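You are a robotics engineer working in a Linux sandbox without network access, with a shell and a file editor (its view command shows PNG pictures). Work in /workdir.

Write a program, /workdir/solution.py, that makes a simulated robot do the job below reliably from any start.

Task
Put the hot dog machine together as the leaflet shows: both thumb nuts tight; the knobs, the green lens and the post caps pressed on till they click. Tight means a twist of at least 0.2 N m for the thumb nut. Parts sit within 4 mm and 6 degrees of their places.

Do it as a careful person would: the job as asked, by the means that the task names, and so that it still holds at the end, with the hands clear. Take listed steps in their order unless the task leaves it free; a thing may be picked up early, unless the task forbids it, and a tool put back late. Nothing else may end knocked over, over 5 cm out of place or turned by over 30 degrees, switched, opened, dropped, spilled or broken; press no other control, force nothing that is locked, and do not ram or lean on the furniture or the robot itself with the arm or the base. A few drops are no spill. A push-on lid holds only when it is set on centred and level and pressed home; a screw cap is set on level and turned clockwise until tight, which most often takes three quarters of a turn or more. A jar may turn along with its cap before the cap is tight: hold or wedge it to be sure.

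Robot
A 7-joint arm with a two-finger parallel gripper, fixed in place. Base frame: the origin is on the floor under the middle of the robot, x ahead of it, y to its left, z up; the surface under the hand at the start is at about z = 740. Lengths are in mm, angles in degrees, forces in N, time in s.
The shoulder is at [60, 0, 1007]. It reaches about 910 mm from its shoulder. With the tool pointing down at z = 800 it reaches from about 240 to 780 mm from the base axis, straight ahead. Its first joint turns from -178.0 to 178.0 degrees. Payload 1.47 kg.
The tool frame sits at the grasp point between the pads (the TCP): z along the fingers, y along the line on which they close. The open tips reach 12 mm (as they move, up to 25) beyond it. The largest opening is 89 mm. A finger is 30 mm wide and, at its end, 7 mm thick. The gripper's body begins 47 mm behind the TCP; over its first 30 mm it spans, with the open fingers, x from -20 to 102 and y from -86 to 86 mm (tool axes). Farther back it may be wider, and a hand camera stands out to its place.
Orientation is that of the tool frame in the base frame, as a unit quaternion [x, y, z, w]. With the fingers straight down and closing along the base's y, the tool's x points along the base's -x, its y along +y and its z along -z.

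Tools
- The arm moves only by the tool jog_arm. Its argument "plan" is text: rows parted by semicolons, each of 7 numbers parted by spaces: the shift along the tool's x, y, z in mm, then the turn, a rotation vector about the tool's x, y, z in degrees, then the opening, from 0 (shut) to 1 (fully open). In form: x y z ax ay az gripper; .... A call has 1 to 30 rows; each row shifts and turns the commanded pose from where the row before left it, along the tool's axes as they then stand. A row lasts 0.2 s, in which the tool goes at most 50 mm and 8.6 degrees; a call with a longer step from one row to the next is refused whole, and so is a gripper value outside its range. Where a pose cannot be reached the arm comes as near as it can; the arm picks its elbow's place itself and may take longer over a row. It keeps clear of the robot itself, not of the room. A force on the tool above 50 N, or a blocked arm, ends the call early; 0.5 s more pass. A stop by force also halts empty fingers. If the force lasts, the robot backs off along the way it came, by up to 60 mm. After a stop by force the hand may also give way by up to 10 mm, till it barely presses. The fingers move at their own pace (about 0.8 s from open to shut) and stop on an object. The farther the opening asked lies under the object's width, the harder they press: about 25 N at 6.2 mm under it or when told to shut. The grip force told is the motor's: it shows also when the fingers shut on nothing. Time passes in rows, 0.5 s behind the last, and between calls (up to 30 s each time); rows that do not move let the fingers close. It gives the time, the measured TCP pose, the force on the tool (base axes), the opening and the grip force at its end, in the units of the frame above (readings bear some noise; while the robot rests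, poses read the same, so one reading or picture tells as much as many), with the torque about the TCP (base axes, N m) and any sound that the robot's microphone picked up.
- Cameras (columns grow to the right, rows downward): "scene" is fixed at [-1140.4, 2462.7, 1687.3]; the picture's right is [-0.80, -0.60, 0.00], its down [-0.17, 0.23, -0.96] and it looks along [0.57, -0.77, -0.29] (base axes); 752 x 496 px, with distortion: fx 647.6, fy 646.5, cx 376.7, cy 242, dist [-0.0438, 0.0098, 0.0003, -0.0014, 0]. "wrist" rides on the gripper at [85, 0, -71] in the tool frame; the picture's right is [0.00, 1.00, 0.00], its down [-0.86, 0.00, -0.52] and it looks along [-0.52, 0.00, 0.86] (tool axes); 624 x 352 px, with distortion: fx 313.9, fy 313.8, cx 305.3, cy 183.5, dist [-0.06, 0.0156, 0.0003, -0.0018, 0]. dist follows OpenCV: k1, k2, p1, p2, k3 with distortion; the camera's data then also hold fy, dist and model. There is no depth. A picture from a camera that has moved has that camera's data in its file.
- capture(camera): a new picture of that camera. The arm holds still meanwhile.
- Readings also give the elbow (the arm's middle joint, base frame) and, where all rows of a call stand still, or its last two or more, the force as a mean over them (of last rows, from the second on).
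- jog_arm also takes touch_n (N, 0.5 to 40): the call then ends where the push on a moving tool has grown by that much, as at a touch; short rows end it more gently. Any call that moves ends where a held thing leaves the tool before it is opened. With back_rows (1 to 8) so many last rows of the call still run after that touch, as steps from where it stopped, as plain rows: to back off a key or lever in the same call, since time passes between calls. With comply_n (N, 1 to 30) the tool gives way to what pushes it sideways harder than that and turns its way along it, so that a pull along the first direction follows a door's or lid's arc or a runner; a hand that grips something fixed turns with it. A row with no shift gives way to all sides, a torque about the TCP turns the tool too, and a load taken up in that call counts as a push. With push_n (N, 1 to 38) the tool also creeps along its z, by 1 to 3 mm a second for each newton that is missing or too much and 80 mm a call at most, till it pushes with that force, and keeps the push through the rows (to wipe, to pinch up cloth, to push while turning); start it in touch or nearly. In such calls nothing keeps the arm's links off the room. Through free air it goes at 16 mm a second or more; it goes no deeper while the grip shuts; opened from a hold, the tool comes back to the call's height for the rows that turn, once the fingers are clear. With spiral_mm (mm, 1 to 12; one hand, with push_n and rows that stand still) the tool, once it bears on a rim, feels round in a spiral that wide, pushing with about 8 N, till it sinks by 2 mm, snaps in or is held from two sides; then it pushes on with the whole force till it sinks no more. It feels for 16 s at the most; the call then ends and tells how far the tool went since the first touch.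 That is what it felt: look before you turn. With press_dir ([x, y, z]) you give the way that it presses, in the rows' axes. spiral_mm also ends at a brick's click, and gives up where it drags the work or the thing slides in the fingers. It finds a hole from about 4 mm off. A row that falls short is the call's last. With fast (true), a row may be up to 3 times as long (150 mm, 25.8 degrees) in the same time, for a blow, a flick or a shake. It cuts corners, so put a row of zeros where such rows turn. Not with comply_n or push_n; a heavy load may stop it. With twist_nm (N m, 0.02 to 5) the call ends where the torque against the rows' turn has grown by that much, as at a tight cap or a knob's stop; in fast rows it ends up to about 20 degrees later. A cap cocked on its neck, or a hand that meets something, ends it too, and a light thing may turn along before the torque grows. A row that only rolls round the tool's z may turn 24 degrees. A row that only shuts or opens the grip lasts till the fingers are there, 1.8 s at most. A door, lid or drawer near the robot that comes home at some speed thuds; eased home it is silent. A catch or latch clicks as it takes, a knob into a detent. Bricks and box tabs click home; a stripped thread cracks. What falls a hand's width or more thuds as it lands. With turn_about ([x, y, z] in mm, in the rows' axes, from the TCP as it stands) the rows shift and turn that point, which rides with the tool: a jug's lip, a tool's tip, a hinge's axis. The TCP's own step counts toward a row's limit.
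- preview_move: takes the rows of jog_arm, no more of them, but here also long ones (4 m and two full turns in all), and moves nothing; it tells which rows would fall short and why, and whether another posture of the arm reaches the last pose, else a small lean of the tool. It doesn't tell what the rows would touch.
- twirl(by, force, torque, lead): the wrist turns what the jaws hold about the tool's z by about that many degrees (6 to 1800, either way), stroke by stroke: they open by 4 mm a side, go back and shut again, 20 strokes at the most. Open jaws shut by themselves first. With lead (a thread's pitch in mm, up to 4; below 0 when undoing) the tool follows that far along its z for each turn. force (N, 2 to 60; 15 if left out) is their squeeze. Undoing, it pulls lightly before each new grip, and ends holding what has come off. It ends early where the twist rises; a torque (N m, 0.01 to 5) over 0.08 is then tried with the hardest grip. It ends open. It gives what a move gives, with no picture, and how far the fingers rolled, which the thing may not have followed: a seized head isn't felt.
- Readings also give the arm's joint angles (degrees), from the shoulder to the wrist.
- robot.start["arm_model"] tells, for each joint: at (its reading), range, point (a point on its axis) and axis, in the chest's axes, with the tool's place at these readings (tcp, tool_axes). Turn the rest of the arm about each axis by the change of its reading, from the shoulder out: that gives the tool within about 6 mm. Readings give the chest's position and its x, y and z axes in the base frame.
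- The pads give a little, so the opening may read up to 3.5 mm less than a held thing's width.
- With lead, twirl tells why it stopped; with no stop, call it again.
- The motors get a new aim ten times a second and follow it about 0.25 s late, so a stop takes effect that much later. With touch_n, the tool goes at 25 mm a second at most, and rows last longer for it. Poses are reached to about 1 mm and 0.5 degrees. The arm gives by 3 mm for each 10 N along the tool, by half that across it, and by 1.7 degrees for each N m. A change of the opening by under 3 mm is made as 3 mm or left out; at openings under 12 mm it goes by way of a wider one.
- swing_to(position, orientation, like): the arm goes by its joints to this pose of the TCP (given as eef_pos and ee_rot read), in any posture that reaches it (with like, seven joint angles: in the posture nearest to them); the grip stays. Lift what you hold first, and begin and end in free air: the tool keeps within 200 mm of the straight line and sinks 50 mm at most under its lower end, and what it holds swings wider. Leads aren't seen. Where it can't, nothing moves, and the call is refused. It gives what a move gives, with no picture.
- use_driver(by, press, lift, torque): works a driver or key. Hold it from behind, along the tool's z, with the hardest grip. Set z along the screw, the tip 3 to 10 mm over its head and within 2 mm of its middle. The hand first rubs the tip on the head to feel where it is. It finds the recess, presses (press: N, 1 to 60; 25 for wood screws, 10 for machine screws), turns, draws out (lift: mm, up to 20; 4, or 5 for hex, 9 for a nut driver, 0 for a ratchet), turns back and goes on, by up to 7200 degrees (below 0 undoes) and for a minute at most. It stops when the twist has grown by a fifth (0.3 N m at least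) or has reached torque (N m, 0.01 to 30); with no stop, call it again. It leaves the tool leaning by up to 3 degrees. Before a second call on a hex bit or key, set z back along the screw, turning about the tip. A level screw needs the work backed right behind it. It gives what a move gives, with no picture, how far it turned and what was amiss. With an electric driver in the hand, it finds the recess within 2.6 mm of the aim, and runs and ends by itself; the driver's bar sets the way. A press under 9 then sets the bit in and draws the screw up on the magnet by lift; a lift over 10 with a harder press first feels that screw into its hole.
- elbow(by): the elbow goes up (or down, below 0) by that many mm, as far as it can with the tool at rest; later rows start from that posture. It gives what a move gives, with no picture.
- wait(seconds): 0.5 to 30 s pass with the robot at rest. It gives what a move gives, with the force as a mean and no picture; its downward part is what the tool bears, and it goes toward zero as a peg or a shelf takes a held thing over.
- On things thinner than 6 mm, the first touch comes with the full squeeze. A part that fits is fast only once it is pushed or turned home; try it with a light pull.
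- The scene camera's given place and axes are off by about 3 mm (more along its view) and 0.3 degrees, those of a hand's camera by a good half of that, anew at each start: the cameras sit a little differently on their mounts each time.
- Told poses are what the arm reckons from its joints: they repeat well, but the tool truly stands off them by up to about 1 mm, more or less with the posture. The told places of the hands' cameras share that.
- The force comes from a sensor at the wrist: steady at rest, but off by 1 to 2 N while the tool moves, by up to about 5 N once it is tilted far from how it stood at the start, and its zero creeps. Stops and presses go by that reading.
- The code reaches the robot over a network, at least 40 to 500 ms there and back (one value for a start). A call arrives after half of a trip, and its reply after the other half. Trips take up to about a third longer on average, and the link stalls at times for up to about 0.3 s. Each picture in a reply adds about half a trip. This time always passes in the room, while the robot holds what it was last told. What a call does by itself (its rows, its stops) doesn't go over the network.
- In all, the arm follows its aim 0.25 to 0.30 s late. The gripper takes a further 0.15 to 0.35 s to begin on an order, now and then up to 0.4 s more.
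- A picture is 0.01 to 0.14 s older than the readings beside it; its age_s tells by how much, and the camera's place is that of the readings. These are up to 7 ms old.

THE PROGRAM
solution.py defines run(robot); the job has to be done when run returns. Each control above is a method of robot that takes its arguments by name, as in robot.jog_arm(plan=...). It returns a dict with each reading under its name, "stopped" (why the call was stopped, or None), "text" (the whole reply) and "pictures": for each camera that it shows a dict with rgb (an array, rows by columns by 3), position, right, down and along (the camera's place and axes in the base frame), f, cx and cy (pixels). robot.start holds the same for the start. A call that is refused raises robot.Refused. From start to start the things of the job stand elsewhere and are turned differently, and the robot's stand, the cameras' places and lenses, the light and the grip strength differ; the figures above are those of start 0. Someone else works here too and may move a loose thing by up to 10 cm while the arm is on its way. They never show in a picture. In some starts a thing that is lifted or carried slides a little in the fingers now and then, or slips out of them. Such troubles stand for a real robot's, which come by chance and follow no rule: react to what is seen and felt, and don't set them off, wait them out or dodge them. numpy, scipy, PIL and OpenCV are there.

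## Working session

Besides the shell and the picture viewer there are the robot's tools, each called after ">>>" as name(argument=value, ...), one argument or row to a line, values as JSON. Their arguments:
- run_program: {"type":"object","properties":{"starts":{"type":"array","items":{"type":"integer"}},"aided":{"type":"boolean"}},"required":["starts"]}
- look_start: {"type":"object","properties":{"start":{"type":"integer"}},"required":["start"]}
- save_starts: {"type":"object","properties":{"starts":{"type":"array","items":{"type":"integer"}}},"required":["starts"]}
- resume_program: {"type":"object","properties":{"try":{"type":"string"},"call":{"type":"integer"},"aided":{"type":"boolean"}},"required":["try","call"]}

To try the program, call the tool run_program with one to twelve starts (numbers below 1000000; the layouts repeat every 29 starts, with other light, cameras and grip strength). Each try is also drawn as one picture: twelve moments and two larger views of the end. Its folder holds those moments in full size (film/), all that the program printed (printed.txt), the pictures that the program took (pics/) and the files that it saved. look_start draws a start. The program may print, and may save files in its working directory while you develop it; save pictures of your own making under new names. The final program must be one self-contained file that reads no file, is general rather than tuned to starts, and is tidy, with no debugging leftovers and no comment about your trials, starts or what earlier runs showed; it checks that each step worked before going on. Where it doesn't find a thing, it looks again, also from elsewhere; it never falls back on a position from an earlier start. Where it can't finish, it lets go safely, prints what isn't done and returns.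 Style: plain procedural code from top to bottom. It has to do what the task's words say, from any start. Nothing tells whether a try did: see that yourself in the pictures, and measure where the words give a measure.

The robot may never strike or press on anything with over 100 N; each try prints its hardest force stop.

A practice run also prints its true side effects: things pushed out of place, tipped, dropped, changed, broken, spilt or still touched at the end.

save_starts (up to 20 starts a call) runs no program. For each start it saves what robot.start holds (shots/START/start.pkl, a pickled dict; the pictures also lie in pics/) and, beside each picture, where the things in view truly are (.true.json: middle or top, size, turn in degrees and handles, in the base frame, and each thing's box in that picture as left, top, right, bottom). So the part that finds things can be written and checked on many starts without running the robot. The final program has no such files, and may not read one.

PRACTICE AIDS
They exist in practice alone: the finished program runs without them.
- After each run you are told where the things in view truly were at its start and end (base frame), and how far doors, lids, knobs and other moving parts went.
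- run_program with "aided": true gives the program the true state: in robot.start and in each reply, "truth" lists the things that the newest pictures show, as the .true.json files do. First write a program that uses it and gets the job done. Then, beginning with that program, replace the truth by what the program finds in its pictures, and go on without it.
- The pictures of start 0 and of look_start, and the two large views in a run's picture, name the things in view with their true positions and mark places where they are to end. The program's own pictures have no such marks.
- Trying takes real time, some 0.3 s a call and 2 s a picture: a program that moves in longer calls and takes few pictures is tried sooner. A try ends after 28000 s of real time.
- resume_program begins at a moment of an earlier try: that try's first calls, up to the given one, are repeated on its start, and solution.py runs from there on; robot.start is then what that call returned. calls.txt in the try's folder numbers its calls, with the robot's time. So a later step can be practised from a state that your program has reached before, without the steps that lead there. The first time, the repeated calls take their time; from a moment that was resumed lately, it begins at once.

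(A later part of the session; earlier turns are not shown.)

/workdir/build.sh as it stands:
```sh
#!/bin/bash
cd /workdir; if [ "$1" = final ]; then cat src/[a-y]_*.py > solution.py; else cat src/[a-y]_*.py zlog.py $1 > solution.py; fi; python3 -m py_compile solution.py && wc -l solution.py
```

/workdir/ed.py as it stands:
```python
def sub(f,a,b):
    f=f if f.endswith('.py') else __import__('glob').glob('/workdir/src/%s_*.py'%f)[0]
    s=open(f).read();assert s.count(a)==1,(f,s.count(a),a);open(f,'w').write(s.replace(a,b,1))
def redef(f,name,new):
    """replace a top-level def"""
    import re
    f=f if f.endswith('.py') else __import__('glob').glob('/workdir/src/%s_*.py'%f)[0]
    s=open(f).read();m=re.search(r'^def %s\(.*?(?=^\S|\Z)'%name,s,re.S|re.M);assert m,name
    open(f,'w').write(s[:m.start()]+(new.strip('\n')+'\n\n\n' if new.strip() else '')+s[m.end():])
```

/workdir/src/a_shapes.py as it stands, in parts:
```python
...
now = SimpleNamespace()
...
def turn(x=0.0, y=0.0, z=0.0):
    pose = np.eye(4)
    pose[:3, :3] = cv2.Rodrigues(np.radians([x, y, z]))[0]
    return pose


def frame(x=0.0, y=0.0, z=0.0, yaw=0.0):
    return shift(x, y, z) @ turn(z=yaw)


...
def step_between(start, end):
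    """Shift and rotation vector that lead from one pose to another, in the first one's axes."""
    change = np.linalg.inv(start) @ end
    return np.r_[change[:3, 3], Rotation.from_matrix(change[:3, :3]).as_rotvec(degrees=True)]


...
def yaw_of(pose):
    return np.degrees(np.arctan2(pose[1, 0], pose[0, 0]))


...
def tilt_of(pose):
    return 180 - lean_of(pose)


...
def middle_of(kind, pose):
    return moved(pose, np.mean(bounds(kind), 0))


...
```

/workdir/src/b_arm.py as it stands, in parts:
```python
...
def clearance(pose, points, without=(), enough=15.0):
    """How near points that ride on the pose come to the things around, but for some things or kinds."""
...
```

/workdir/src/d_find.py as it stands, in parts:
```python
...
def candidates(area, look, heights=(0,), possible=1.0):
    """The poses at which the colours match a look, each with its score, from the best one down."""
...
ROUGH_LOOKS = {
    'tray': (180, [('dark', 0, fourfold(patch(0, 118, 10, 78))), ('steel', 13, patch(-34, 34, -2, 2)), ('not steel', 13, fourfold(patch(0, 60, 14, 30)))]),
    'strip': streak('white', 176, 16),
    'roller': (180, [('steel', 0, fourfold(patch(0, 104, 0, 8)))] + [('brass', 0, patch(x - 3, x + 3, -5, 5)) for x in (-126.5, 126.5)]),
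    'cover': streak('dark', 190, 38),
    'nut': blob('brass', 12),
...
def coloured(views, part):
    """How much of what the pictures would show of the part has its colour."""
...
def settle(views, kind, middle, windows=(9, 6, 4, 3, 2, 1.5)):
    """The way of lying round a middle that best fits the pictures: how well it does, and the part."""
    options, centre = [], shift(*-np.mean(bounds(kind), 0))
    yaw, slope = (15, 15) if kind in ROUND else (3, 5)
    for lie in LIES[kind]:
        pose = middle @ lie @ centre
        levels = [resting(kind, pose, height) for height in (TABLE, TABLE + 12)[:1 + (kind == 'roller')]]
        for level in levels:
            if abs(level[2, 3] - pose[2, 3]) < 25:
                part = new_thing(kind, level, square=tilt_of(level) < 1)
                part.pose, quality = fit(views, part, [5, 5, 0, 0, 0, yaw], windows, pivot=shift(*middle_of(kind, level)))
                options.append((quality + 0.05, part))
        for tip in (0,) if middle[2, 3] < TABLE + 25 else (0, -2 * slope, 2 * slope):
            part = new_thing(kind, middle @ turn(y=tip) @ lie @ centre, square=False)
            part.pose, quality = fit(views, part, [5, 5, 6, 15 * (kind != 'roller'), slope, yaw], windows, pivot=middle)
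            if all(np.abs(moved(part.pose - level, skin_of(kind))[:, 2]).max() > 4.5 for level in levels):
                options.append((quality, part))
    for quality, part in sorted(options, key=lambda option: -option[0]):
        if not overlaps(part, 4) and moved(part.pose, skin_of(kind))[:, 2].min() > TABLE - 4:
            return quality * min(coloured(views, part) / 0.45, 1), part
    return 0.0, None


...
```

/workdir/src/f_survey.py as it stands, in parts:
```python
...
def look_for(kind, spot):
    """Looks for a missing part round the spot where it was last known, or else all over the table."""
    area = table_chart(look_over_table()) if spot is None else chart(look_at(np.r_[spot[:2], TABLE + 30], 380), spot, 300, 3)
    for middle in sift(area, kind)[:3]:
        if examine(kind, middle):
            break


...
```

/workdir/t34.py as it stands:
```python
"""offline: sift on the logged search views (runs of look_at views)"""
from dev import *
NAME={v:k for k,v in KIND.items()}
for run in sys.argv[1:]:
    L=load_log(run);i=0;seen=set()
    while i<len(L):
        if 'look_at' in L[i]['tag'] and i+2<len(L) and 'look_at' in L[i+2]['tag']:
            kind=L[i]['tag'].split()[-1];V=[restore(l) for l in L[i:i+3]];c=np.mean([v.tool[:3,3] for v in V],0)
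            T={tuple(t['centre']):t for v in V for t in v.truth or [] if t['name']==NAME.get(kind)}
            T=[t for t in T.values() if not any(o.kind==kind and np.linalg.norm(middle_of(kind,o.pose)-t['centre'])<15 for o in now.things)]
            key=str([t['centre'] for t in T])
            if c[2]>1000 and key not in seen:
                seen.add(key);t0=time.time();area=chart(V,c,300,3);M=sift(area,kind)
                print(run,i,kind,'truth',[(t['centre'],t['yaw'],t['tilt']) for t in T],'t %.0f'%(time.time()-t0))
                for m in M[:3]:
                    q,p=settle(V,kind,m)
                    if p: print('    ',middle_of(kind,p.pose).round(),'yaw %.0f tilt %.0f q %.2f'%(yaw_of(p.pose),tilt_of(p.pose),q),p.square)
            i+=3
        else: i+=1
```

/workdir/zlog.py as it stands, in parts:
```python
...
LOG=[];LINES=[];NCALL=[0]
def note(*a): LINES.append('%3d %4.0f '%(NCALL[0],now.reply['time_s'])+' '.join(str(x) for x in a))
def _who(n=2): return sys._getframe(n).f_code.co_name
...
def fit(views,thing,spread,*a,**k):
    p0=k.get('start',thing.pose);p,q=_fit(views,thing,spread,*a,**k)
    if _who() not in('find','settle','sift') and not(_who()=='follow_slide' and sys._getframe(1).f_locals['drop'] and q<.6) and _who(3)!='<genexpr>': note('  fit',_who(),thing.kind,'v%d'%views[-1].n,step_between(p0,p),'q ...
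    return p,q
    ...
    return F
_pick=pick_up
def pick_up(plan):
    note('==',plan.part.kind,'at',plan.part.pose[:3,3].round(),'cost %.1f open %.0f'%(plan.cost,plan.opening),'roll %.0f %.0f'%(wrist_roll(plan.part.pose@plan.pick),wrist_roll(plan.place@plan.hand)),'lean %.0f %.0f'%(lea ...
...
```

```bash
cd /workdir && python3 - <<'E'
from ed import *
sub('d',"coloured(views, part) / 0.45","coloured(views, part) / 0.3")
redef('d','sift','''
def sift(area, kind, spot):
    """Yields the likeliest places of a part that is not among the known ones; the nearer the spot, the likelier."""
    forward, doubtful = turn(z=now.ahead)[:2, 0], []
    likely = area.grid[..., :2] @ forward > (now.outline @ forward).min() - 25
    if spot is not None:
        likely = likely / (1 + ((area.grid[..., :2] - spot[:2]) ** 2).sum(2) / 350 ** 2)
    for heights in ([12], range(20, 150, 10)):
        found = candidates(area, ROUGH_LOOKS[kind], heights, likely)
        for score, middle in islice((option for option in found if clearance(option[1], np.eye(3)[[2]] * 3, ('rack', 'holder')) > -4.5), 4):
            quality, part = settle(area.views, kind, middle, (7, 4, 2.5, 1.5))
            if quality > 0.65:
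                yield frame(*middle_of(kind, part.pose), yaw_of(middle))
            elif quality > 0.3:
                doubtful.append((score ** 0.5 * quality ** 2, frame(*middle_of(kind, part.pose), yaw_of(middle))))
    yield from (middle for _, middle in sorted(doubtful, key=lambda option: -option[0]))
''')
sub('f',"for middle in sift(area, kind)[:3]:","for middle in islice(sift(area, kind, spot), 4):")
s=open('t34.py').read().replace("M=sift(area,kind)","M=list(islice(sift(area,kind,c),1))");open('t34.py','w').write(s)
s=open('zlog.py').read()
s=s.replace("_pick=pick_up\n","""_exa=examine
def examine(kind,middle):
    r=_exa(kind,middle);p=now.things[-1];note(' examine',kind,middle[:3,3].round(),'v%d'%(len(LOG)-3),r,*((middle_of(kind,p.pose).round(),'yaw %.0f tilt %.0f'%(yaw_of(p.pose),tilt_of(p.pose)),p.square,'q%.2f'%LASTQ[0]) if r else ('q%.2f'%LASTQ[0],)))
    T=[t for t in LOG[-2]['truth'] or [] if t['name'].endswith(kind) and np.linalg.norm(t['centre']-middle[:3,3])<60]
    if T: note('     truth',[(t['centre'],t['yaw'],t['tilt']) for t in T])
    return r
LASTQ=[0];_set=settle
def settle(*a,**k):
    r=_set(*a,**k);LASTQ[0]=r[0];return r
_pick=pick_up
""")
s=s.replace("and not(_who()=='follow_slide' and sys._getframe(1).f_locals['drop'] and q<.6)","and not(_who()=='follow_slide' and sys._getframe(1).f_locals['drop'])")
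s=s.replace("_pick=pick_up\n","""_fs=follow_slide
def follow_slide():
    g=now.grasp;_fs()
    if now.grasp is not g: note('   slide',step_between(g,now.grasp))
_pick=pick_up
""",1)
open('zlog.py','w').write(s)
E
python3 t34.py 020_start24; ./build.sh
```

```text
020_start24 25 strip truth [([292.0, -83.0, 754.0], -35.0, 0)] t 2
     [292. -82. 754.] yaw 55 tilt 0 q 0.78 True
020_start24 45 cover truth [([271.0, -380.0, 751.0], -23.0, 0)] t 2
     [ 272. -380.  752.] yaw 67 tilt 0 q 0.81 True
020_start24 51 cover truth [([388.0, 50.0, 836.0], -95.0, 0)] t 16
     [388.  51. 836.] yaw -5 tilt 0 q 0.86 False
1442 solution.py
```

>>> run_program(
  starts=[0,1,3,24],
  aided=true,
)

```text
start 0: the program ran to its end; ended at 2074 s after 722 calls; force stops 1, the hardest at 50 N; side effects: none; picture: runs/021_start0/film.png
truly, at the start (base frame, mm): hot dog machine middle [375.0, 118.0, 800.0], turned -90.0 degrees; grease tray middle [410.0, -187.0, 753.0], turned -177.0 degrees; steel roller middle [368.0, 511.0, 764.0], turned -1.0 degrees; steel roller middle [367.0, 469.0, 764.0], turned -1.0 degrees; steel roller middle [365.0, 425.0, 764.0], turned -1.0 degrees; steel roller middle [364.0, 379.0, 764.0], turned -1.0 degrees; steel roller middle [363.0, 335.0, 764.0], turned -1.0 degrees; bearing strip middle [413.0, 700.0, 754.0], turned 80.0 degrees; bearing cover middle [404.0, -323.0, 751.0], turned -86.0 degrees; guard post middle [583.0, 334.0, 823.0], turned 96.0 degrees; bearing strip middle [349.0, 600.0, 754.0], turned 88.0 degrees; bearing cover middle [380.0, -388.0, 751.0], turned -90.0 degrees; guard post middle [624.0, -38.0, 823.0], turned -84.0 degrees; guard pane middle [606.0, 148.0, 804.0], turned -84.0 degrees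; thumb nut middle [558.0, -469.0, 747.0], turned 118.0 degrees; heat knob middle [671.0, -139.0, 750.0], turned 147.0 degrees
truly, at the end (base frame, mm): hot dog machine middle [341.0, 59.0, 800.0], turned -77.0 degrees; grease tray middle [374.0, 66.0, 803.0], turned -78.0 degrees; steel roller middle [407.0, 74.0, 835.0], turned 103.0 degrees; steel roller middle [372.0, 66.0, 835.0], turned 103.0 degrees; steel roller middle [337.0, 58.0, 835.0], turned 103.0 degrees; steel roller middle [302.0, 50.0, 835.0], turned 103.0 degrees; steel roller middle [442.0, 81.0, 835.0], turned 103.0 degrees; bearing strip middle [402.0, -66.0, 829.0], turned -77.0 degrees; bearing cover middle [341.0, 206.0, 836.0], turned 102.0 degrees; guard post middle [583.0, 334.0, 823.0], turned 96.0 degrees; bearing cover middle [405.0, -74.0, 836.0], turned -77.0 degrees; guard post middle [624.0, -38.0, 823.0], turned -84.0 degrees; guard pane middle [606.0, 148.0, 804.0], turned -84.0 degrees; thumb nut middle [340.0, 214.0, 855.0], turned -165.0 degrees; heat knob middle [671.0, -139.0, 750.0], turned 147.0 degrees; post cap middle [711.0, 56.0, 748.0], turned -7.0 degrees
Trying again: the nut did not get tight
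Trying again: the arm was stopped on its way
Trying again: the arm was stopped on its way
Trying again: the arm was stopped on its way
Trying again: the arm was stopped on its way
Trying again: the arm was stopped on its way
Trying again: the arm was stopped on its way
Trying again: the arm was stopped on its way
Trying again: the arm was stopped on its way
Trying again: the arm was stopped on its way
Trying again: the fingers met something beside the nut
Trying again: the fingers met something beside the nut
Not done: nut
done 10 calls 709 pics 140 cpu 429

start 1: the program ran to its end; ended at 1250 s after 420 calls; force stops 0; side effects: none; picture: runs/021_start1/film.png
truly, at the start (base frame, mm): hot dog machine middle [408.0, -46.0, 800.0], turned 94.0 degrees; grease tray middle [399.0, -339.0, 753.0], turned 1.0 degrees; steel roller middle [397.0, 368.0, 764.0], turned 1.0 degrees; steel roller middle [397.0, 326.0, 764.0], turned 1.0 degrees; steel roller middle [398.0, 282.0, 764.0], turned 1.0 degrees; steel roller middle [398.0, 236.0, 764.0], turned 1.0 degrees; steel roller middle [399.0, 192.0, 764.0], turned 1.0 degrees; bearing strip middle [350.0, 424.0, 754.0], turned -89.0 degrees; bearing cover middle [416.0, -474.0, 751.0], turned -88.0 degrees; guard post middle [591.0, 142.0, 823.0], turned 91.0 degrees; bearing strip middle [434.0, 519.0, 754.0], turned 132.0 degrees; bearing cover middle [376.0, -535.0, 751.0], turned -90.0 degrees; guard post middle [595.0, -232.0, 823.0], turned -89.0 degrees; guard pane middle [595.0, -45.0, 804.0], turned -89.0 degrees; thumb nut middle [556.0, -447.0, 747.0], turned 153.0 degrees; heat knob middle [695.0, -106.0, 750.0], turned 62.0 degrees
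truly, at the end (base frame, mm): hot dog machine middle [408.0, -46.0, 800.0], turned 94.0 degrees; grease tray middle [376.0, -48.0, 803.0], turned -85.0 degrees; steel roller middle [305.0, -54.0, 835.0], turned -86.0 degrees; steel roller middle [341.0, -51.0, 835.0], turned -86.0 degrees; steel roller middle [377.0, -49.0, 835.0], turned -86.0 degrees; steel roller middle [413.0, -46.0, 835.0], turned -86.0 degrees; steel roller middle [448.0, -43.0, 835.0], turned -86.0 degrees; bearing strip middle [366.0, 86.0, 829.0], turned -86.0 degrees; bearing cover middle [388.0, -192.0, 836.0], turned -85.0 degrees; guard post middle [591.0, 142.0, 823.0], turned 91.0 degrees; bearing cover middle [366.0, 94.0, 836.0], turned 94.0 degrees; guard post middle [595.0, -232.0, 823.0], turned -89.0 degrees; guard pane middle [595.0, -45.0, 804.0], turned -89.0 degrees; thumb nut middle [388.0, -199.0, 855.0], turned 144.0 degrees; heat knob middle [695.0, -106.0, 750.0], turned 62.0 degrees; post cap middle [402.0, -605.0, 748.0], turned -165.0 degrees
Trying again: the arm was stopped on its way
Trying again: the arm was stopped on its way
Trying again: the arm was stopped on its way
Trying again: the arm was stopped on its way
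Trying again: the arm was stopped on its way
Trying again: the arm was stopped on its way
Trying again: the arm was stopped on its way
Trying again: the arm was stopped on its way
Trying again: the arm was stopped on its way
Trying again: the arm was stopped on its way
Trying again: the arm was stopped on its way
Trying again: the arm was stopped on its way
Not done: nut
Traceback (most recent call last):
  File "solution.py", line 1438, in run
    try: _run(_Rob(robot))
         ~~~~^^^^^^^^^^^^^
  File "solution.py", line 1365, in run
    travel(drawn_in(shift(z=1100 - now.aim[2, 3]) @ now.aim))
    ~~~~~~^^^^^^^^^^^^^^^^^^^^^^^^^^^^^^^^^^^^^^^^^^^^^^^^^^^
  File "solution.py", line 435, in travel
    move(lifted(arc(now.aim, goal, 0), points, heights) + [goal])
    ~~~~^^^^^^^^^^^^^^^^^^^^^^^^^^^^^^^^^^^^^^^^^^^^^^^^^^^^^^^^^
  File "solution.py", line 289, in move
    raise Mishap('the arm was stopped on its way')
<run_path>.Mishap: the arm was stopped on its way

done 11 calls 420 pics 48 cpu 102

start 3: the program ran to its end; ended at 1148 s after 524 calls; force stops 1, the hardest at 50 N; side effects: none; picture: runs/021_start3/film.png
truly, at the start (base frame, mm): hot dog machine middle [399.0, 1.0, 800.0], turned -89.0 degrees; grease tray middle [408.0, -282.0, 753.0], turned -1.0 degrees; steel roller middle [403.0, 416.0, 764.0], turned 1.0 degrees; steel roller middle [403.0, 374.0, 764.0], turned 1.0 degrees; steel roller middle [403.0, 330.0, 764.0], turned 1.0 degrees; steel roller middle [404.0, 284.0, 764.0], turned 1.0 degrees; steel roller middle [404.0, 240.0, 764.0], turned 1.0 degrees; bearing strip middle [354.0, 496.0, 754.0], turned 88.0 degrees; bearing cover middle [374.0, -408.0, 751.0], turned -93.0 degrees; guard post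 middle [572.0, 148.0, 823.0], turned 93.0 degrees; bearing strip middle [353.0, 568.0, 754.0], turned 113.0 degrees; bearing cover middle [373.0, -486.0, 751.0], turned -92.0 degrees; guard post middle [591.0, -226.0, 823.0], turned -87.0 degrees; guard pane middle [584.0, -39.0, 804.0], turned -87.0 degrees; thumb nut middle [796.0, -248.0, 747.0], turned 29.0 degrees; heat knob middle [555.0, -420.0, 750.0], turned -3.0 degrees
truly, at the end (base frame, mm): hot dog machine middle [399.0, 1.0, 800.0], turned -89.0 degrees; grease tray middle [432.0, 1.0, 803.0], turned -90.0 degrees; steel roller middle [502.0, 2.0, 835.0], turned -89.0 degrees; steel roller middle [466.0, 2.0, 835.0], turned -89.0 degrees; steel roller middle [431.0, 2.0, 835.0], turned -89.0 degrees; steel roller middle [394.0, 1.0, 835.0], turned -89.0 degrees; steel roller middle [358.0, 1.0, 835.0], turned -89.0 degrees; bearing strip middle [432.0, -134.0, 829.0], turned 91.0 degrees; bearing cover middle [433.0, -142.0, 836.0], turned -90.0 degrees; guard post middle [572.0, 148.0, 823.0], turned 93.0 degrees; bearing cover middle [430.0, 146.0, 836.0], turned 91.0 degrees; guard post middle [591.0, -226.0, 823.0], turned -87.0 degrees; guard pane middle [584.0, -39.0, 804.0], turned -87.0 degrees; thumb nut middle [796.0, -248.0, 747.0], turned 29.0 degrees; heat knob middle [555.0, -420.0, 750.0], turned -3.0 degrees; post cap middle [679.0, -60.0, 748.0], turned -105.0 degrees
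Trying again: the strip does not sit right
Trying again: the cover is not where it was
Trying again: the fingers missed the cover
Trying again: the arm was stopped on its way
Trying again: the arm was stopped on its way
Trying again: the arm was stopped on its way
Trying again: the arm was stopped on its way
Trying again: the arm was stopped on its way
Trying again: the arm was stopped on its way
Trying again: the arm was stopped on its way
Trying again: the arm was stopped on its way
Trying again: the arm was stopped on its way
Trying again: the arm was stopped on its way
Trying again: the arm was stopped on its way
Trying again: the arm was stopped on its way
Trying again: the arm was stopped on its way
Trying again: the arm was stopped on its way
Not done: nut
done 10 calls 522 pics 110 cpu 178

start 24: the program ran to its end; ended at 1057 s after 392 calls; force stops 0; side effects: none; picture: runs/021_start24/film.png
truly, at the start (base frame, mm): hot dog machine middle [368.0, 196.0, 800.0], turned -95.0 degrees; grease tray middle [340.0, -87.0, 753.0], turned -4.0 degrees; steel roller middle [344.0, 604.0, 764.0], turned 3.0 degrees; steel roller middle [346.0, 562.0, 764.0], turned 3.0 degrees; steel roller middle [348.0, 518.0, 764.0], turned 3.0 degrees; steel roller middle [350.0, 472.0, 764.0], turned 3.0 degrees; steel roller middle [353.0, 428.0, 764.0], turned 3.0 degrees; bearing strip middle [395.0, 765.0, 754.0], turned -94.0 degrees; bearing cover middle [330.0, -213.0, 751.0], turned -90.0 degrees; guard post middle [592.0, 407.0, 823.0], turned 86.0 degrees; bearing strip middle [461.0, 696.0, 754.0], turned -72.0 degrees; bearing cover middle [271.0, -380.0, 751.0], turned -23.0 degrees; guard post middle [564.0, 35.0, 823.0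], turned -94.0 degrees; guard pane middle [580.0, 221.0, 804.0], turned -94.0 degrees; thumb nut middle [510.0, -127.0, 747.0], turned -156.0 degrees; heat knob middle [399.0, -407.0, 750.0], turned 11.0 degrees
truly, at the end (base frame, mm): hot dog machine middle [368.0, 196.0, 800.0], turned -95.0 degrees; grease tray middle [401.0, 192.0, 803.0], turned 85.0 degrees; steel roller middle [399.0, 193.0, 835.0], turned 84.0 degrees; steel roller middle [364.0, 197.0, 835.0], turned 85.0 degrees; steel roller middle [328.0, 200.0, 835.0], turned 84.0 degrees; steel roller middle [435.0, 189.0, 835.0], turned 84.0 degrees; steel roller middle [471.0, 186.0, 835.0], turned 84.0 degrees; bearing strip middle [387.0, 59.0, 829.0], turned -96.0 degrees; bearing cover middle [414.0, 336.0, 836.0], turned 84.0 degrees; guard post middle [592.0, 407.0, 823.0], turned 86.0 degrees; bearing cover middle [387.0, 50.0, 836.0], turned -95.0 degrees; guard post middle [564.0, 35.0, 823.0], turned -94.0 degrees; guard pane middle [580.0, 221.0, 804.0], turned -94.0 degrees; thumb nut middle [415.0, 343.0, 855.0], turned -122.0 degrees; heat knob middle [399.0, -407.0, 750.0], turned 11.0 degrees; post cap middle [572.0, -375.0, 748.0], turned -115.0 degrees
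Trying again: the cover is not where it was
Trying again: the arm was stopped on its way
Trying again: the arm was stopped on its way
Trying again: the arm was stopped on its way
Trying again: the arm was stopped on its way
Trying again: the arm was stopped on its way
Trying again: the arm was stopped on its way
Trying again: the arm was stopped on its way
Trying again: the arm was stopped on its way
Trying again: the arm was stopped on its way
Trying again: the arm was stopped on its way
Trying again: the arm was stopped on its way
Trying again: the arm was stopped on its way
Not done: nut
Traceback (most recent call last):
  File "solution.py", line 1438, in run
    try: _run(_Rob(robot))
         ~~~~^^^^^^^^^^^^^
  File "solution.py", line 1365, in run
    travel(drawn_in(shift(z=1100 - now.aim[2, 3]) @ now.aim))
    ~~~~~~^^^^^^^^^^^^^^^^^^^^^^^^^^^^^^^^^^^^^^^^^^^^^^^^^^^
  File "solution.py", line 435, in travel
    move(lifted(arc(now.aim, goal, 0), points, heights) + [goal])
    ~~~~^^^^^^^^^^^^^^^^^^^^^^^^^^^^^^^^^^^^^^^^^^^^^^^^^^^^^^^^^
  File "solution.py", line 289, in move
    raise Mishap('the arm was stopped on its way')
<run_path>.Mishap: the arm was stopped on its way

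done 11 calls 389 pics 64 cpu 128
```

```bash
cd /workdir && ls && ls runs | tail -12 && wc -l src/*.py && cat nt.sh build.sh ed.py
```

```text
__pycache__
base.py
body.py
build.sh
dev.py
ed.py
geo.py
mont.py
nt.sh
off.py
pics
prep.py
res.py
runs
sh.py
shots
slides.py
solution.py
src
start0
t1.py
t10.py
t11.py
t12.py
t13.py
t14.py
t15.py
t16.py
t17.py
t18.py
t19.py
t2.py
t20.py
t21.py
t22.py
t23.py
t24.py
t25.py
t26.py
t27.py
t28.py
t29.py
t3.py
t30.py
t31.py
t32.py
t33.py
t34.py
t35.py
t4.py
t5.py
t6.py
t7.py
t8.py
t9.py
tmp
tr.py
trial.py
tw.py
zlog.py
016_start4
017_start1
018_start1
019_start1
020_start0
020_start1
020_start24
020_start3
021_start0
021_start1
021_start24
021_start3
  247 src/a_shapes.py
  197 src/b_arm.py
  112 src/c_fit.py
  233 src/d_find.py
  120 src/e_plan.py
  138 src/f_survey.py
  318 src/g_steps.py
 1365 total
#!/bin/bash
# nt.sh RUN [grep pattern]
sed -E 's/stopped in row/row/; s/the force on the tool changed by as much as was asked; the commanded p[a-z]*/TOUCH/; s/it sank and bears again, or is held from two sides; the commanded pose i/SANK/; s/the tool went since the first touch/went/; s/ jog_arm//; s/ \{\} / /; s/  +/ /g' /workdir/runs/$1*/notes.txt | grep -E "${2:-.}" | cut -c1-${3:-190}
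#!/bin/bash
cd /workdir; if [ "$1" = final ]; then cat src/[a-y]_*.py > solution.py; else cat src/[a-y]_*.py zlog.py $1 > solution.py; fi; python3 -m py_compile solution.py && wc -l solution.py
def sub(f,a,b):
    f=f if f.endswith('.py') else __import__('glob').glob('/workdir/src/%s_*.py'%f)[0]
    s=open(f).read();assert s.count(a)==1,(f,s.count(a),a);open(f,'w').write(s.replace(a,b,1))
def redef(f,name,new):
    """replace a top-level def"""
    import re
    f=f if f.endswith('.py') else __import__('glob').glob('/workdir/src/%s_*.py'%f)[0]
    s=open(f).read();m=re.search(r'^def %s\(.*?(?=^\S|\Z)'%name,s,re.S|re.M);assert m,name
    open(f,'w').write(s[:m.start()]+(new.strip('\n')+'\n\n\n' if new.strip() else '')+s[m.end():])
```

```bash
cd /workdir && cat src/a_shapes.py src/b_arm.py
```

```text
"""Puts the hot dog machine together in the order of its leaflet, by the wrist camera and by touch.

Lengths are in mm, angles in degrees, and a pose is a 4 x 4 matrix in the base frame.
"""
from functools import lru_cache
from itertools import islice, product
from types import SimpleNamespace

import cv2
import numpy as np
from scipy.spatial.transform import Rotation

TABLE = 740.0
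SHOULDER = np.array([60.0, 0.0, 1007.0])
FULL_OPENING = 89.0

now = SimpleNamespace()


# ---------------------------------------------------------------- poses

def shift(x=0.0, y=0.0, z=0.0):
    pose = np.eye(4)
    pose[:3, 3] = x, y, z
    return pose


def turn(x=0.0, y=0.0, z=0.0):
    pose = np.eye(4)
    pose[:3, :3] = cv2.Rodrigues(np.radians([x, y, z]))[0]
    return pose


def frame(x=0.0, y=0.0, z=0.0, yaw=0.0):
    return shift(x, y, z) @ turn(z=yaw)


def step_pose(step):
    return shift(*step[:3]) @ turn(*step[3:])


def step_between(start, end):
    """Shift and rotation vector that lead from one pose to another, in the first one's axes."""
    change = np.linalg.inv(start) @ end
    return np.r_[change[:3, 3], Rotation.from_matrix(change[:3, :3]).as_rotvec(degrees=True)]


def moved(pose, points):
    return points @ pose[:3, :3].T + pose[:3, 3]


def yaw_of(pose):
    return np.degrees(np.arctan2(pose[1, 0], pose[0, 0]))


def lean_of(pose):
    return np.degrees(np.arccos(np.clip(-pose[2, 2], -1, 1)))


def tilt_of(pose):
    return 180 - lean_of(pose)


def wrapped(angle):
    return (angle + 180) % 360 - 180


def bearing(point):
    """Direction of a point as seen from the shoulder."""
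    return np.degrees(np.arctan2(point[1] - SHOULDER[1], point[0] - SHOULDER[0]))


def apart(a, b):
    return np.linalg.norm(a[:2, 3] - b[:2, 3])


def downward(side, pitch=0.0, roll=0.0):
    """Fingers down with the camera toward side; pitch swings the fingers toward the camera's side."""
    return turn(z=side) @ turn(x=180) @ turn(y=pitch) @ turn(x=roll)


CAMERA = shift(85.1, 0, -70.8) @ turn(-24.38, -24.39, 87.57)


# ---------------------------------------------------------------- shapes
# A shape is a list of solids (axis, low corner, high corner): boxes have no axis, cylinders have one.

def box(x0, x1, y0, y1, z0, z1):
    corners = np.array([[x0, y0, z0], [x1, y1, z1]], float)
    return None, corners.min(0), corners.max(0)


def peg(radius, z0, z1, x=0.0, y=0.0):
    return (2,) + box(x - radius, x + radius, y - radius, y + radius, z0, z1)[1:]


def rod(radius, x0, x1, y=0.0, z=0.0):
    return (0,) + box(x0, x1, y - radius, y + radius, z - radius, z + radius)[1:]


def walls(outer, inner, z0, z1):
    """Four walls between two rectangles, each given as x0, x1, y0, y1."""
    return [box(outer[0], inner[0], outer[2], outer[3], z0, z1), box(inner[1], outer[1], outer[2], outer[3], z0, z1),
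            box(inner[0], inner[1], outer[2], inner[2], z0, z1), box(inner[0], inner[1], inner[3], outer[3], z0, z1)]


def square(x, y, half):
    return x - half, x + half, y - half, y + half


def machine_shape():
    """The origin lies on the table under the middle of the well, and the front panel toward -y."""
    shape = [box(-165, 165, -160, -95, 4, 54.2), box(-125, 125, -95, 95, 4, 50), peg(4, 54.2, 62.6, 0, -138)]
    for s in (-1, 1):
        shape += walls((*sorted((s * 125, s * 165)), -95, 95), (*sorted((s * 128.8, s * 141.8)), -88.8, 88.8), 4, 85.2)
        shape += walls(square(s * 148, -113, 12), square(s * 148, -113, 8.5), 54.2, 75.3)
        shape += [box(-125, 125, s * 85.3, s * 95, 50, 75), peg(3, 85.2, 120.6, s * 150.6),
                  peg(7.8, 54.2, 57, s * 60, -138), peg(2.9, 57, 68.5, s * 60, -138)]
    return shape


SHAPES = {
    'machine': machine_shape(),
    'tray': walls((-121, 121, -81, 81), (-118, 118, -78, 78), 0, 18) + [box(-38, 38, -6, 6, 2, 26)],
    'strip': [box(-88, 88, -6, 6, 0, 16)] + [box(max(x - 12.2, -88), min(x + 12.2, 88), -6, 6, 16, 28) for x in range(-90, 91, 36)],
    'roller': [rod(12, -107.5, 107.5), rod(4.5, -141, 141), rod(8, -128, -125), rod(8, 125, 128)],
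    'cover': [box(-95, 95, -14, 8.5, 0, 23), box(-95, 95, 8.5, 28, 20, 23), peg(3.8, 0, 0), peg(3.8, 23, 23)],
    'nut': [peg(12.7, 0, 14.4), peg(4, 0, 0), peg(4, 14.4, 14.4)],
    'lens': [peg(8, 0, 9), peg(4.5, 0, 0), peg(7, 12.8, 12.8)],
    'knob': [peg(16.8, 0, 13.3), peg(3.3, 0, 0), peg(15.5, 18.7, 18.7), peg(11.2, 20, 20)],
    'post': [box(-8, 8, -8, 8, 0, 20), peg(9, 20, 150)],
    'pane': [box(-148, 148, -2, 2, 0, 112)],
    'cap': [peg(12.5, 0, 13.2), peg(9.4, 0, 0), peg(9, 16.2, 16.2)],
    'holder': [box(-205, 205, -18, 18, 0, 8), box(-75, 75, -24, 24, 0, 8)],
    'rack': [box(s * 66, s * 78, -119, 119, 0, 23) for s in (-1, 1)],
    'leaflet': [box(-215, 215, 0.46 * z, 135, z, z + 30) for z in range(0, 270, 30)],
    'stand': [peg(80, 0, 400)],
}
ROUND = ('nut', 'lens', 'knob', 'cap')


def tip_depth(opening):
    """How far the finger tips reach beyond the TCP."""
    return np.interp(opening, [0, 13, 27, 40, 53, 70, 89], [24.5, 25, 25, 24.4, 22.4, 18.5, 12])


def hand_shape(opening):
    tip, pad = tip_depth(opening), opening / 2
    shape = [box(-38, 38, -max(56, pad + 42), max(56, pad + 42), -130, -47), box(38, 104, -22, 22, -105, -58),
             box(-60, -38, -20, 20, -115, -62), box(-65, 65, -65, 65, -260, -130)]
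    for s in (-1, 1):
        shape += [box(-15, 15, s * pad, s * (pad + 7), tip - 38, tip), box(-11, 11, s * pad, s * (pad + 12.5), tip - 38, tip - 12),
                  box(-16, 16, s * (pad + 4), s * (pad + 24), -47, tip - 36), box(-16, 16, s * (pad + 20), s * (pad + 35), -55, tip - 51)]
    return shape


def distance_to(shape, points):
    """How far each point is from the shape; below zero inside it."""
    nearest = np.full(len(points), np.inf)
    for axis, low, high in shape:
        half, offset = (high - low) / 2, np.abs(points - (low + high) / 2).T
        if axis is None:
            over = offset - half[:, None]
        else:
            over = np.array([offset[axis] - half[axis], np.hypot(offset[axis - 1], offset[axis - 2]) - half[axis - 1]])
        nearest = np.minimum(nearest, np.sqrt((np.maximum(over, 0) ** 2).sum(0)) + np.minimum(over.max(0), 0))
    return nearest


def hidden(shape, points, eye, swell=-0.15):
    """Which points lie behind the shape as seen from the eye."""
    found = np.zeros(len(points), bool)
    for axis, low, high in shape:
        half = (high - low) / 2 + swell
        if half.min() <= 0:
            continue
        start, way = (points - (low + high) / 2) / half, (eye - points) / half + 1e-9
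        ends = np.array([(-1 - start) / way, (1 - start) / way])
        enter, leave = ends.min(0).max(1), ends.max(0).min(1)
        if axis is not None:
            start, way = np.delete(start, axis, 1), np.delete(way, axis, 1)
            a, b, c = (way ** 2).sum(1), (start * way).sum(1), (start ** 2).sum(1) - 1
            root = np.sqrt(np.maximum(b * b - a * c, 0))
            enter, leave = np.maximum(enter, (-b - root) / a), np.minimum(leave, (-b + root) / a)
        found |= np.minimum(leave, 1) > np.maximum(enter, 0)
    return found


def edge_points(shape, eye):
    """Points on the edges and outlines that the eye sees, with the edge's direction at each."""
    units, rows = np.eye(3), []
    for axis, low, high in shape:
        middle, half = (low + high) / 2, (high - low) / 2
        for a in range(3) if axis is None else [axis]:
            u, v, w = units[a], units[(a + 1) % 3], units[(a + 2) % 3]
            count = int(half[a] / 1.25)
            line = middle + np.outer((np.arange(count) + 0.5) / max(count, 1) * 2 - 1, u * half)
            if axis is None:
                rows += [(line + (s * v + t * w) * half, u, s * v, t * w) for s, t in product((-1, 1), repeat=2) if count > 1]
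                continue
            radius = half @ v
            angle = np.linspace(0, 2 * np.pi, max(12, int(radius * 4)), endpoint=False)
            out = np.outer(np.cos(angle), v) + np.outer(np.sin(angle), w)
            rows += [(middle + s * u * half + radius * out, np.cross(u, out), s * u, 0 * u) for s in ((-1, 1) if half[a] else (1,))]
            sight = complex((eye - middle) @ v, (eye - middle) @ w)
            for s in (-1, 1) if abs(sight) > 1.1 * radius else ():
                graze = np.angle(sight) + s * np.arccos(radius / abs(sight))
                rows.append((line + radius * (np.cos(graze) * v + np.sin(graze) * w), u, 0 * u, 0 * u))
    points, along, one, other = (np.vstack([np.broadcast_to(row[i], row[0].shape) for row in rows]) for i in range(4))
    keep = ~hidden(shape, points, eye)
    for probe in (one - other, other - one, one + other):
        keep &= (distance_to(shape, points + 0.3 * probe) > 0) | ~other.any(1)
    return points[keep], along[keep]


def skin_points(shape, spacing):
    """Points all over the surfaces of a shape."""
    clouds = []
    for axis, low, high in shape:
        unit = np.stack(np.meshgrid(*[np.linspace(-1, 1, int(size / spacing) + 2) for size in high - low]), -1).reshape(-1, 3)
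        unit = unit[np.abs(unit).max(1) == 1]
        if axis is not None:
            across = np.arange(3) != axis
            unit[:, across] /= np.maximum(np.linalg.norm(unit[:, across], axis=1, keepdims=True), 1)
        clouds.append((low + high) / 2 + unit * (high - low) / 2)
    return np.vstack(clouds)


@lru_cache(None)
def skin_of(kind):
    return skin_points(SHAPES[kind], 6)


@lru_cache(None)
def bounds(kind):
    return skin_of(kind).min(0), skin_of(kind).max(0)


def middle_of(kind, pose):
    return moved(pose, np.mean(bounds(kind), 0))


def resting(kind, pose, height=TABLE):
    """The pose, raised or lowered till the thing's lowest point is at the height."""
    return shift(z=height - moved(pose, skin_of(kind))[:, 2].min()) @ pose


# ---------------------------------------------------------------- arm

class Mishap(Exception):
    """A step did not go as it should."""


def tool_pose():
    pose = shift(*now.reply['eef_pos'])
    pose[:3, :3] = Rotation.from_quat(now.reply['ee_rot']).as_matrix()
    return pose


def jog(steps, **options):
    """Runs rows with the present grip and keeps track of the pose that the arm has been told."""
    for first in range(0, len(steps), 30):
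        rows = np.round(steps[first:first + 30], 3)
        plan = '; '.join(' '.join('%.3f' % value for value in (*row, now.grip / FULL_OPENING)) for row in rows)
        now.reply = now.robot.jog_arm(plan=plan, **options)
        now.clicked |= bool(now.reply.get('heard'))
        for row in rows:
            now.aim = now.aim @ step_pose(row)
        if now.reply['stopped'] or 'out of reach' in now.reply['text']:
            now.aim = tool_pose()
            return False
    return True


def follow(poses, stride=45.0, **options):
    """Goes through the poses in straight lines; tells whether it got to the last one."""
    steps, here = [], now.aim
    for goal in poses:
        whole = step_between(here, goal)
        count = int(max(np.linalg.norm(whole[:3]) / stride, np.linalg.norm(whole[3:]) / 8)) + 1
        for left in range(count, 0, -1):
            steps.append(step_between(here, goal) / left)
            here = here @ step_pose(steps[-1])
    return jog(steps, **options)


def move(poses, stride=45.0):
    if not follow(poses, stride):
        raise Mishap('the arm was stopped on its way')


def set_grip(opening):
    now.grip = min(opening, FULL_OPENING)
    jog([np.zeros(6)] * 2)


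def feel_down(depth, force=5.0, stride=3.0):
    """Goes straight down till something is felt; tells whether that happened."""
    start = now.aim
    if follow([shift(z=-depth) @ start], stride, touch_n=force):
        return False
    now.aim = shift(z=tool_pose()[2, 3] - start[2, 3]) @ start
    return True


def push_down(force, **options):
    """Presses straight down with a force; the hand stays where that leaves it."""
    axes = now.aim[:3, :3].copy()
    jog([np.zeros(6)] * 8, push_n=force, press_dir=(-axes[2]).tolist(), **options)
    now.aim = tool_pose()
    now.aim[:3, :3] = axes


def wrist_distance(pose):
    """How far the wrist's centre is from the shoulder with the tool at this pose."""
    out = pose[:3, 3] - 247 * pose[:3, 2] - SHOULDER
    crank = np.r_[out[:2], 0]
    crank -= (crank @ pose[:3, 2]) * pose[:3, 2]
    return np.linalg.norm(out - 76 * crank / np.linalg.norm(crank))


def wrist_roll(pose):
    """The camera's side, counted from straight outward."""
    return wrapped(yaw_of(pose) - bearing(pose[:3, 3] - 247 * pose[:3, 2]))


def in_reach(pose, spare=0.0):
    return 132 + spare < wrist_distance(pose) < 642 - spare and abs(wrist_roll(pose)) < 171 - spare / 2


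def drawn_in(pose):
    """The pose, shifted toward or away from the shoulder till the arm reaches it."""
    for _ in range(40):
        distance = wrist_distance(pose)
        if 132 < distance < 642:
            break
        pose = frame(yaw=bearing(pose[:3, 3])) @ shift(5 if distance < 300 else -5) @ frame(yaw=-bearing(pose[:3, 3])) @ pose
    return pose


def swing(goal):
    """Goes to a pose by the joints, with the elbow up and the wrist unwound; tells whether there was such a way."""
    like = [float(bearing(goal[:3, 3])), 0, 0, 90, 0, 90, -float(wrist_roll(goal))]
    try:
        now.reply = now.robot.swing_to(position=goal[:3, 3].tolist(), orientation=Rotation.from_matrix(goal[:3, :3]).as_quat().tolist(), like=like)
    except now.robot.Refused:
        return False
    now.aim = tool_pose() if now.reply['stopped'] else goal
    return True


# ---------------------------------------------------------------- free room

@lru_cache(None)
def hand_points(opening):
    shape = hand_shape(opening)
    fingers = [solid for solid in shape if solid[2][2] > -5]
    return np.vstack([skin_points(shape, 13), skin_points(fingers, 5)])


def clearance(pose, points, without=(), enough=15.0):
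    """How near points that ride on the pose come to the things around, but for some things or kinds."""
    points, nearest = moved(pose, points), enough
    for thing in now.things:
        if not any(other is thing or other == thing.kind for other in (*without, now.held)):
            local, (low, high) = moved(np.linalg.inv(thing.pose), points), bounds(thing.kind)
            local = local[((local > low - nearest) & (local < high + nearest)).all(1)]
            if len(local):
                nearest = min(nearest, distance_to(SHAPES[thing.kind], local).min())
    return nearest


def over_table(pose, opening):
    """How high the finger tips are over the table; the rest of the hand has to keep farther off."""
    points = hand_points(opening)
    return (moved(pose, points)[:, 2] - 0.1 * (tip_depth(opening) - points[:, 2])).min() - TABLE


def cells_of(points):
    return tuple(np.clip(points[:, :2] / 5 + 250, 0, 499).astype(int).T)


def height_map():
    """How high the things reach within 20 mm of each 5 mm cell of the table."""
    heights = np.full((500, 500), TABLE + 12, np.float32)
    for thing in now.things:
        if thing is not now.held and thing.kind != 'stand':
            points = moved(thing.pose, skin_of(thing.kind))
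            np.maximum.at(heights, cells_of(points), points[:, 2])
    return cv2.dilate(heights, cv2.getStructuringElement(cv2.MORPH_ELLIPSE, (9, 9)))


def arc(start, goal, bulge):
    """Poses that swing round the shoulder from the start to the goal, bulging aside by so much on the way."""
    ends = []
    for pose in (start, goal):
        angle, side = bearing(pose[:3, 3]), yaw_of(pose)
        roll = wrist_roll(pose) + wrapped(side - wrist_roll(pose) - angle)
        ends.append(np.r_[angle, np.linalg.norm(pose[:2, 3] - SHOULDER[:2]), pose[2, 3], roll, step_between(downward(side), pose)[3:]])
    change, chord = np.abs(ends[1] - ends[0]), goal[:3, 3] - start[:3, 3]
    aside = bulge * np.array([-chord[1], chord[0], 0]) / (apart(start, goal) + 1)
    count = int(max((apart(start, goal) + abs(bulge)) / 16, (change[0] + change[3:].max()) / 6.5)) + 2
    path = []
    for share, (angle, radius, z, roll, *tilt) in zip(np.linspace(0, np.pi, count), np.linspace(ends[0], ends[1], count)):
        spot = moved(frame(*SHOULDER[:2], z, angle), np.array([radius, 0, 0])) + aside * np.sin(share)
        path.append(drawn_in(shift(*spot) @ downward(bearing(spot) + roll) @ turn(*tilt)))
    return path


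def lifted(path, points, heights):
    """The path, lifted till the points that ride on it clear the height map."""
    rise = np.array([(heights[cells_of(cloud)] + 20 - cloud[:, 2]).max() for cloud in (moved(pose, points) for pose in path)])
    rise[[0, -1]] = np.maximum(rise[[0, -1]], 0)
    levels = np.array([pose[2, 3] for pose in path]) + (rise if now.held else np.maximum(rise, 0))
    steps = np.abs(np.subtract.outer(*[np.arange(len(path))] * 2))
    levels = (levels - 10 * np.maximum(steps - (1 if now.held else 3), 0)).max(1)
    return [drawn_in(shift(z=level - pose[2, 3]) @ pose) for pose, level in zip(path, levels)]


def exposure(path):
    """A way counts for more the higher it takes a load, and it has to keep over the table."""
    spots = np.array([pose[:3, 3] for pose in path])
    outside = np.array([max(-cv2.pointPolygonTest(now.outline, spot[:2].tolist(), True), 0) for spot in spots])
    return (np.linalg.norm(np.diff(spots, axis=0), axis=1) * (spots[:, 2] - TABLE + 30 * outside)[1:]).sum()


def travel(goal):
    """Takes the hand to the goal; what it holds is carried low and slowly, round tall things rather than over them."""
    points, heights = hand_points(round(now.reply['opening'])), height_map()
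    if now.held:
        points = np.vstack([points, moved(now.grasp, skin_of(now.held.kind))])
        path = min((lifted(arc(now.aim, goal, bulge), points, heights) for bulge in (0, 70, -70, 140, -140, 210, -210)), key=exposure)
        move(path + [goal], 24)
    else:
        move(lifted(arc(now.aim, goal, 0), points, heights) + [goal])


def go_to(goal):
    """Takes the empty hand to the goal and sets the arm's posture there."""
    travel(goal)
    if abs(wrapped(now.reply['joint angles'][2])) > 8:
        swing(goal)
```

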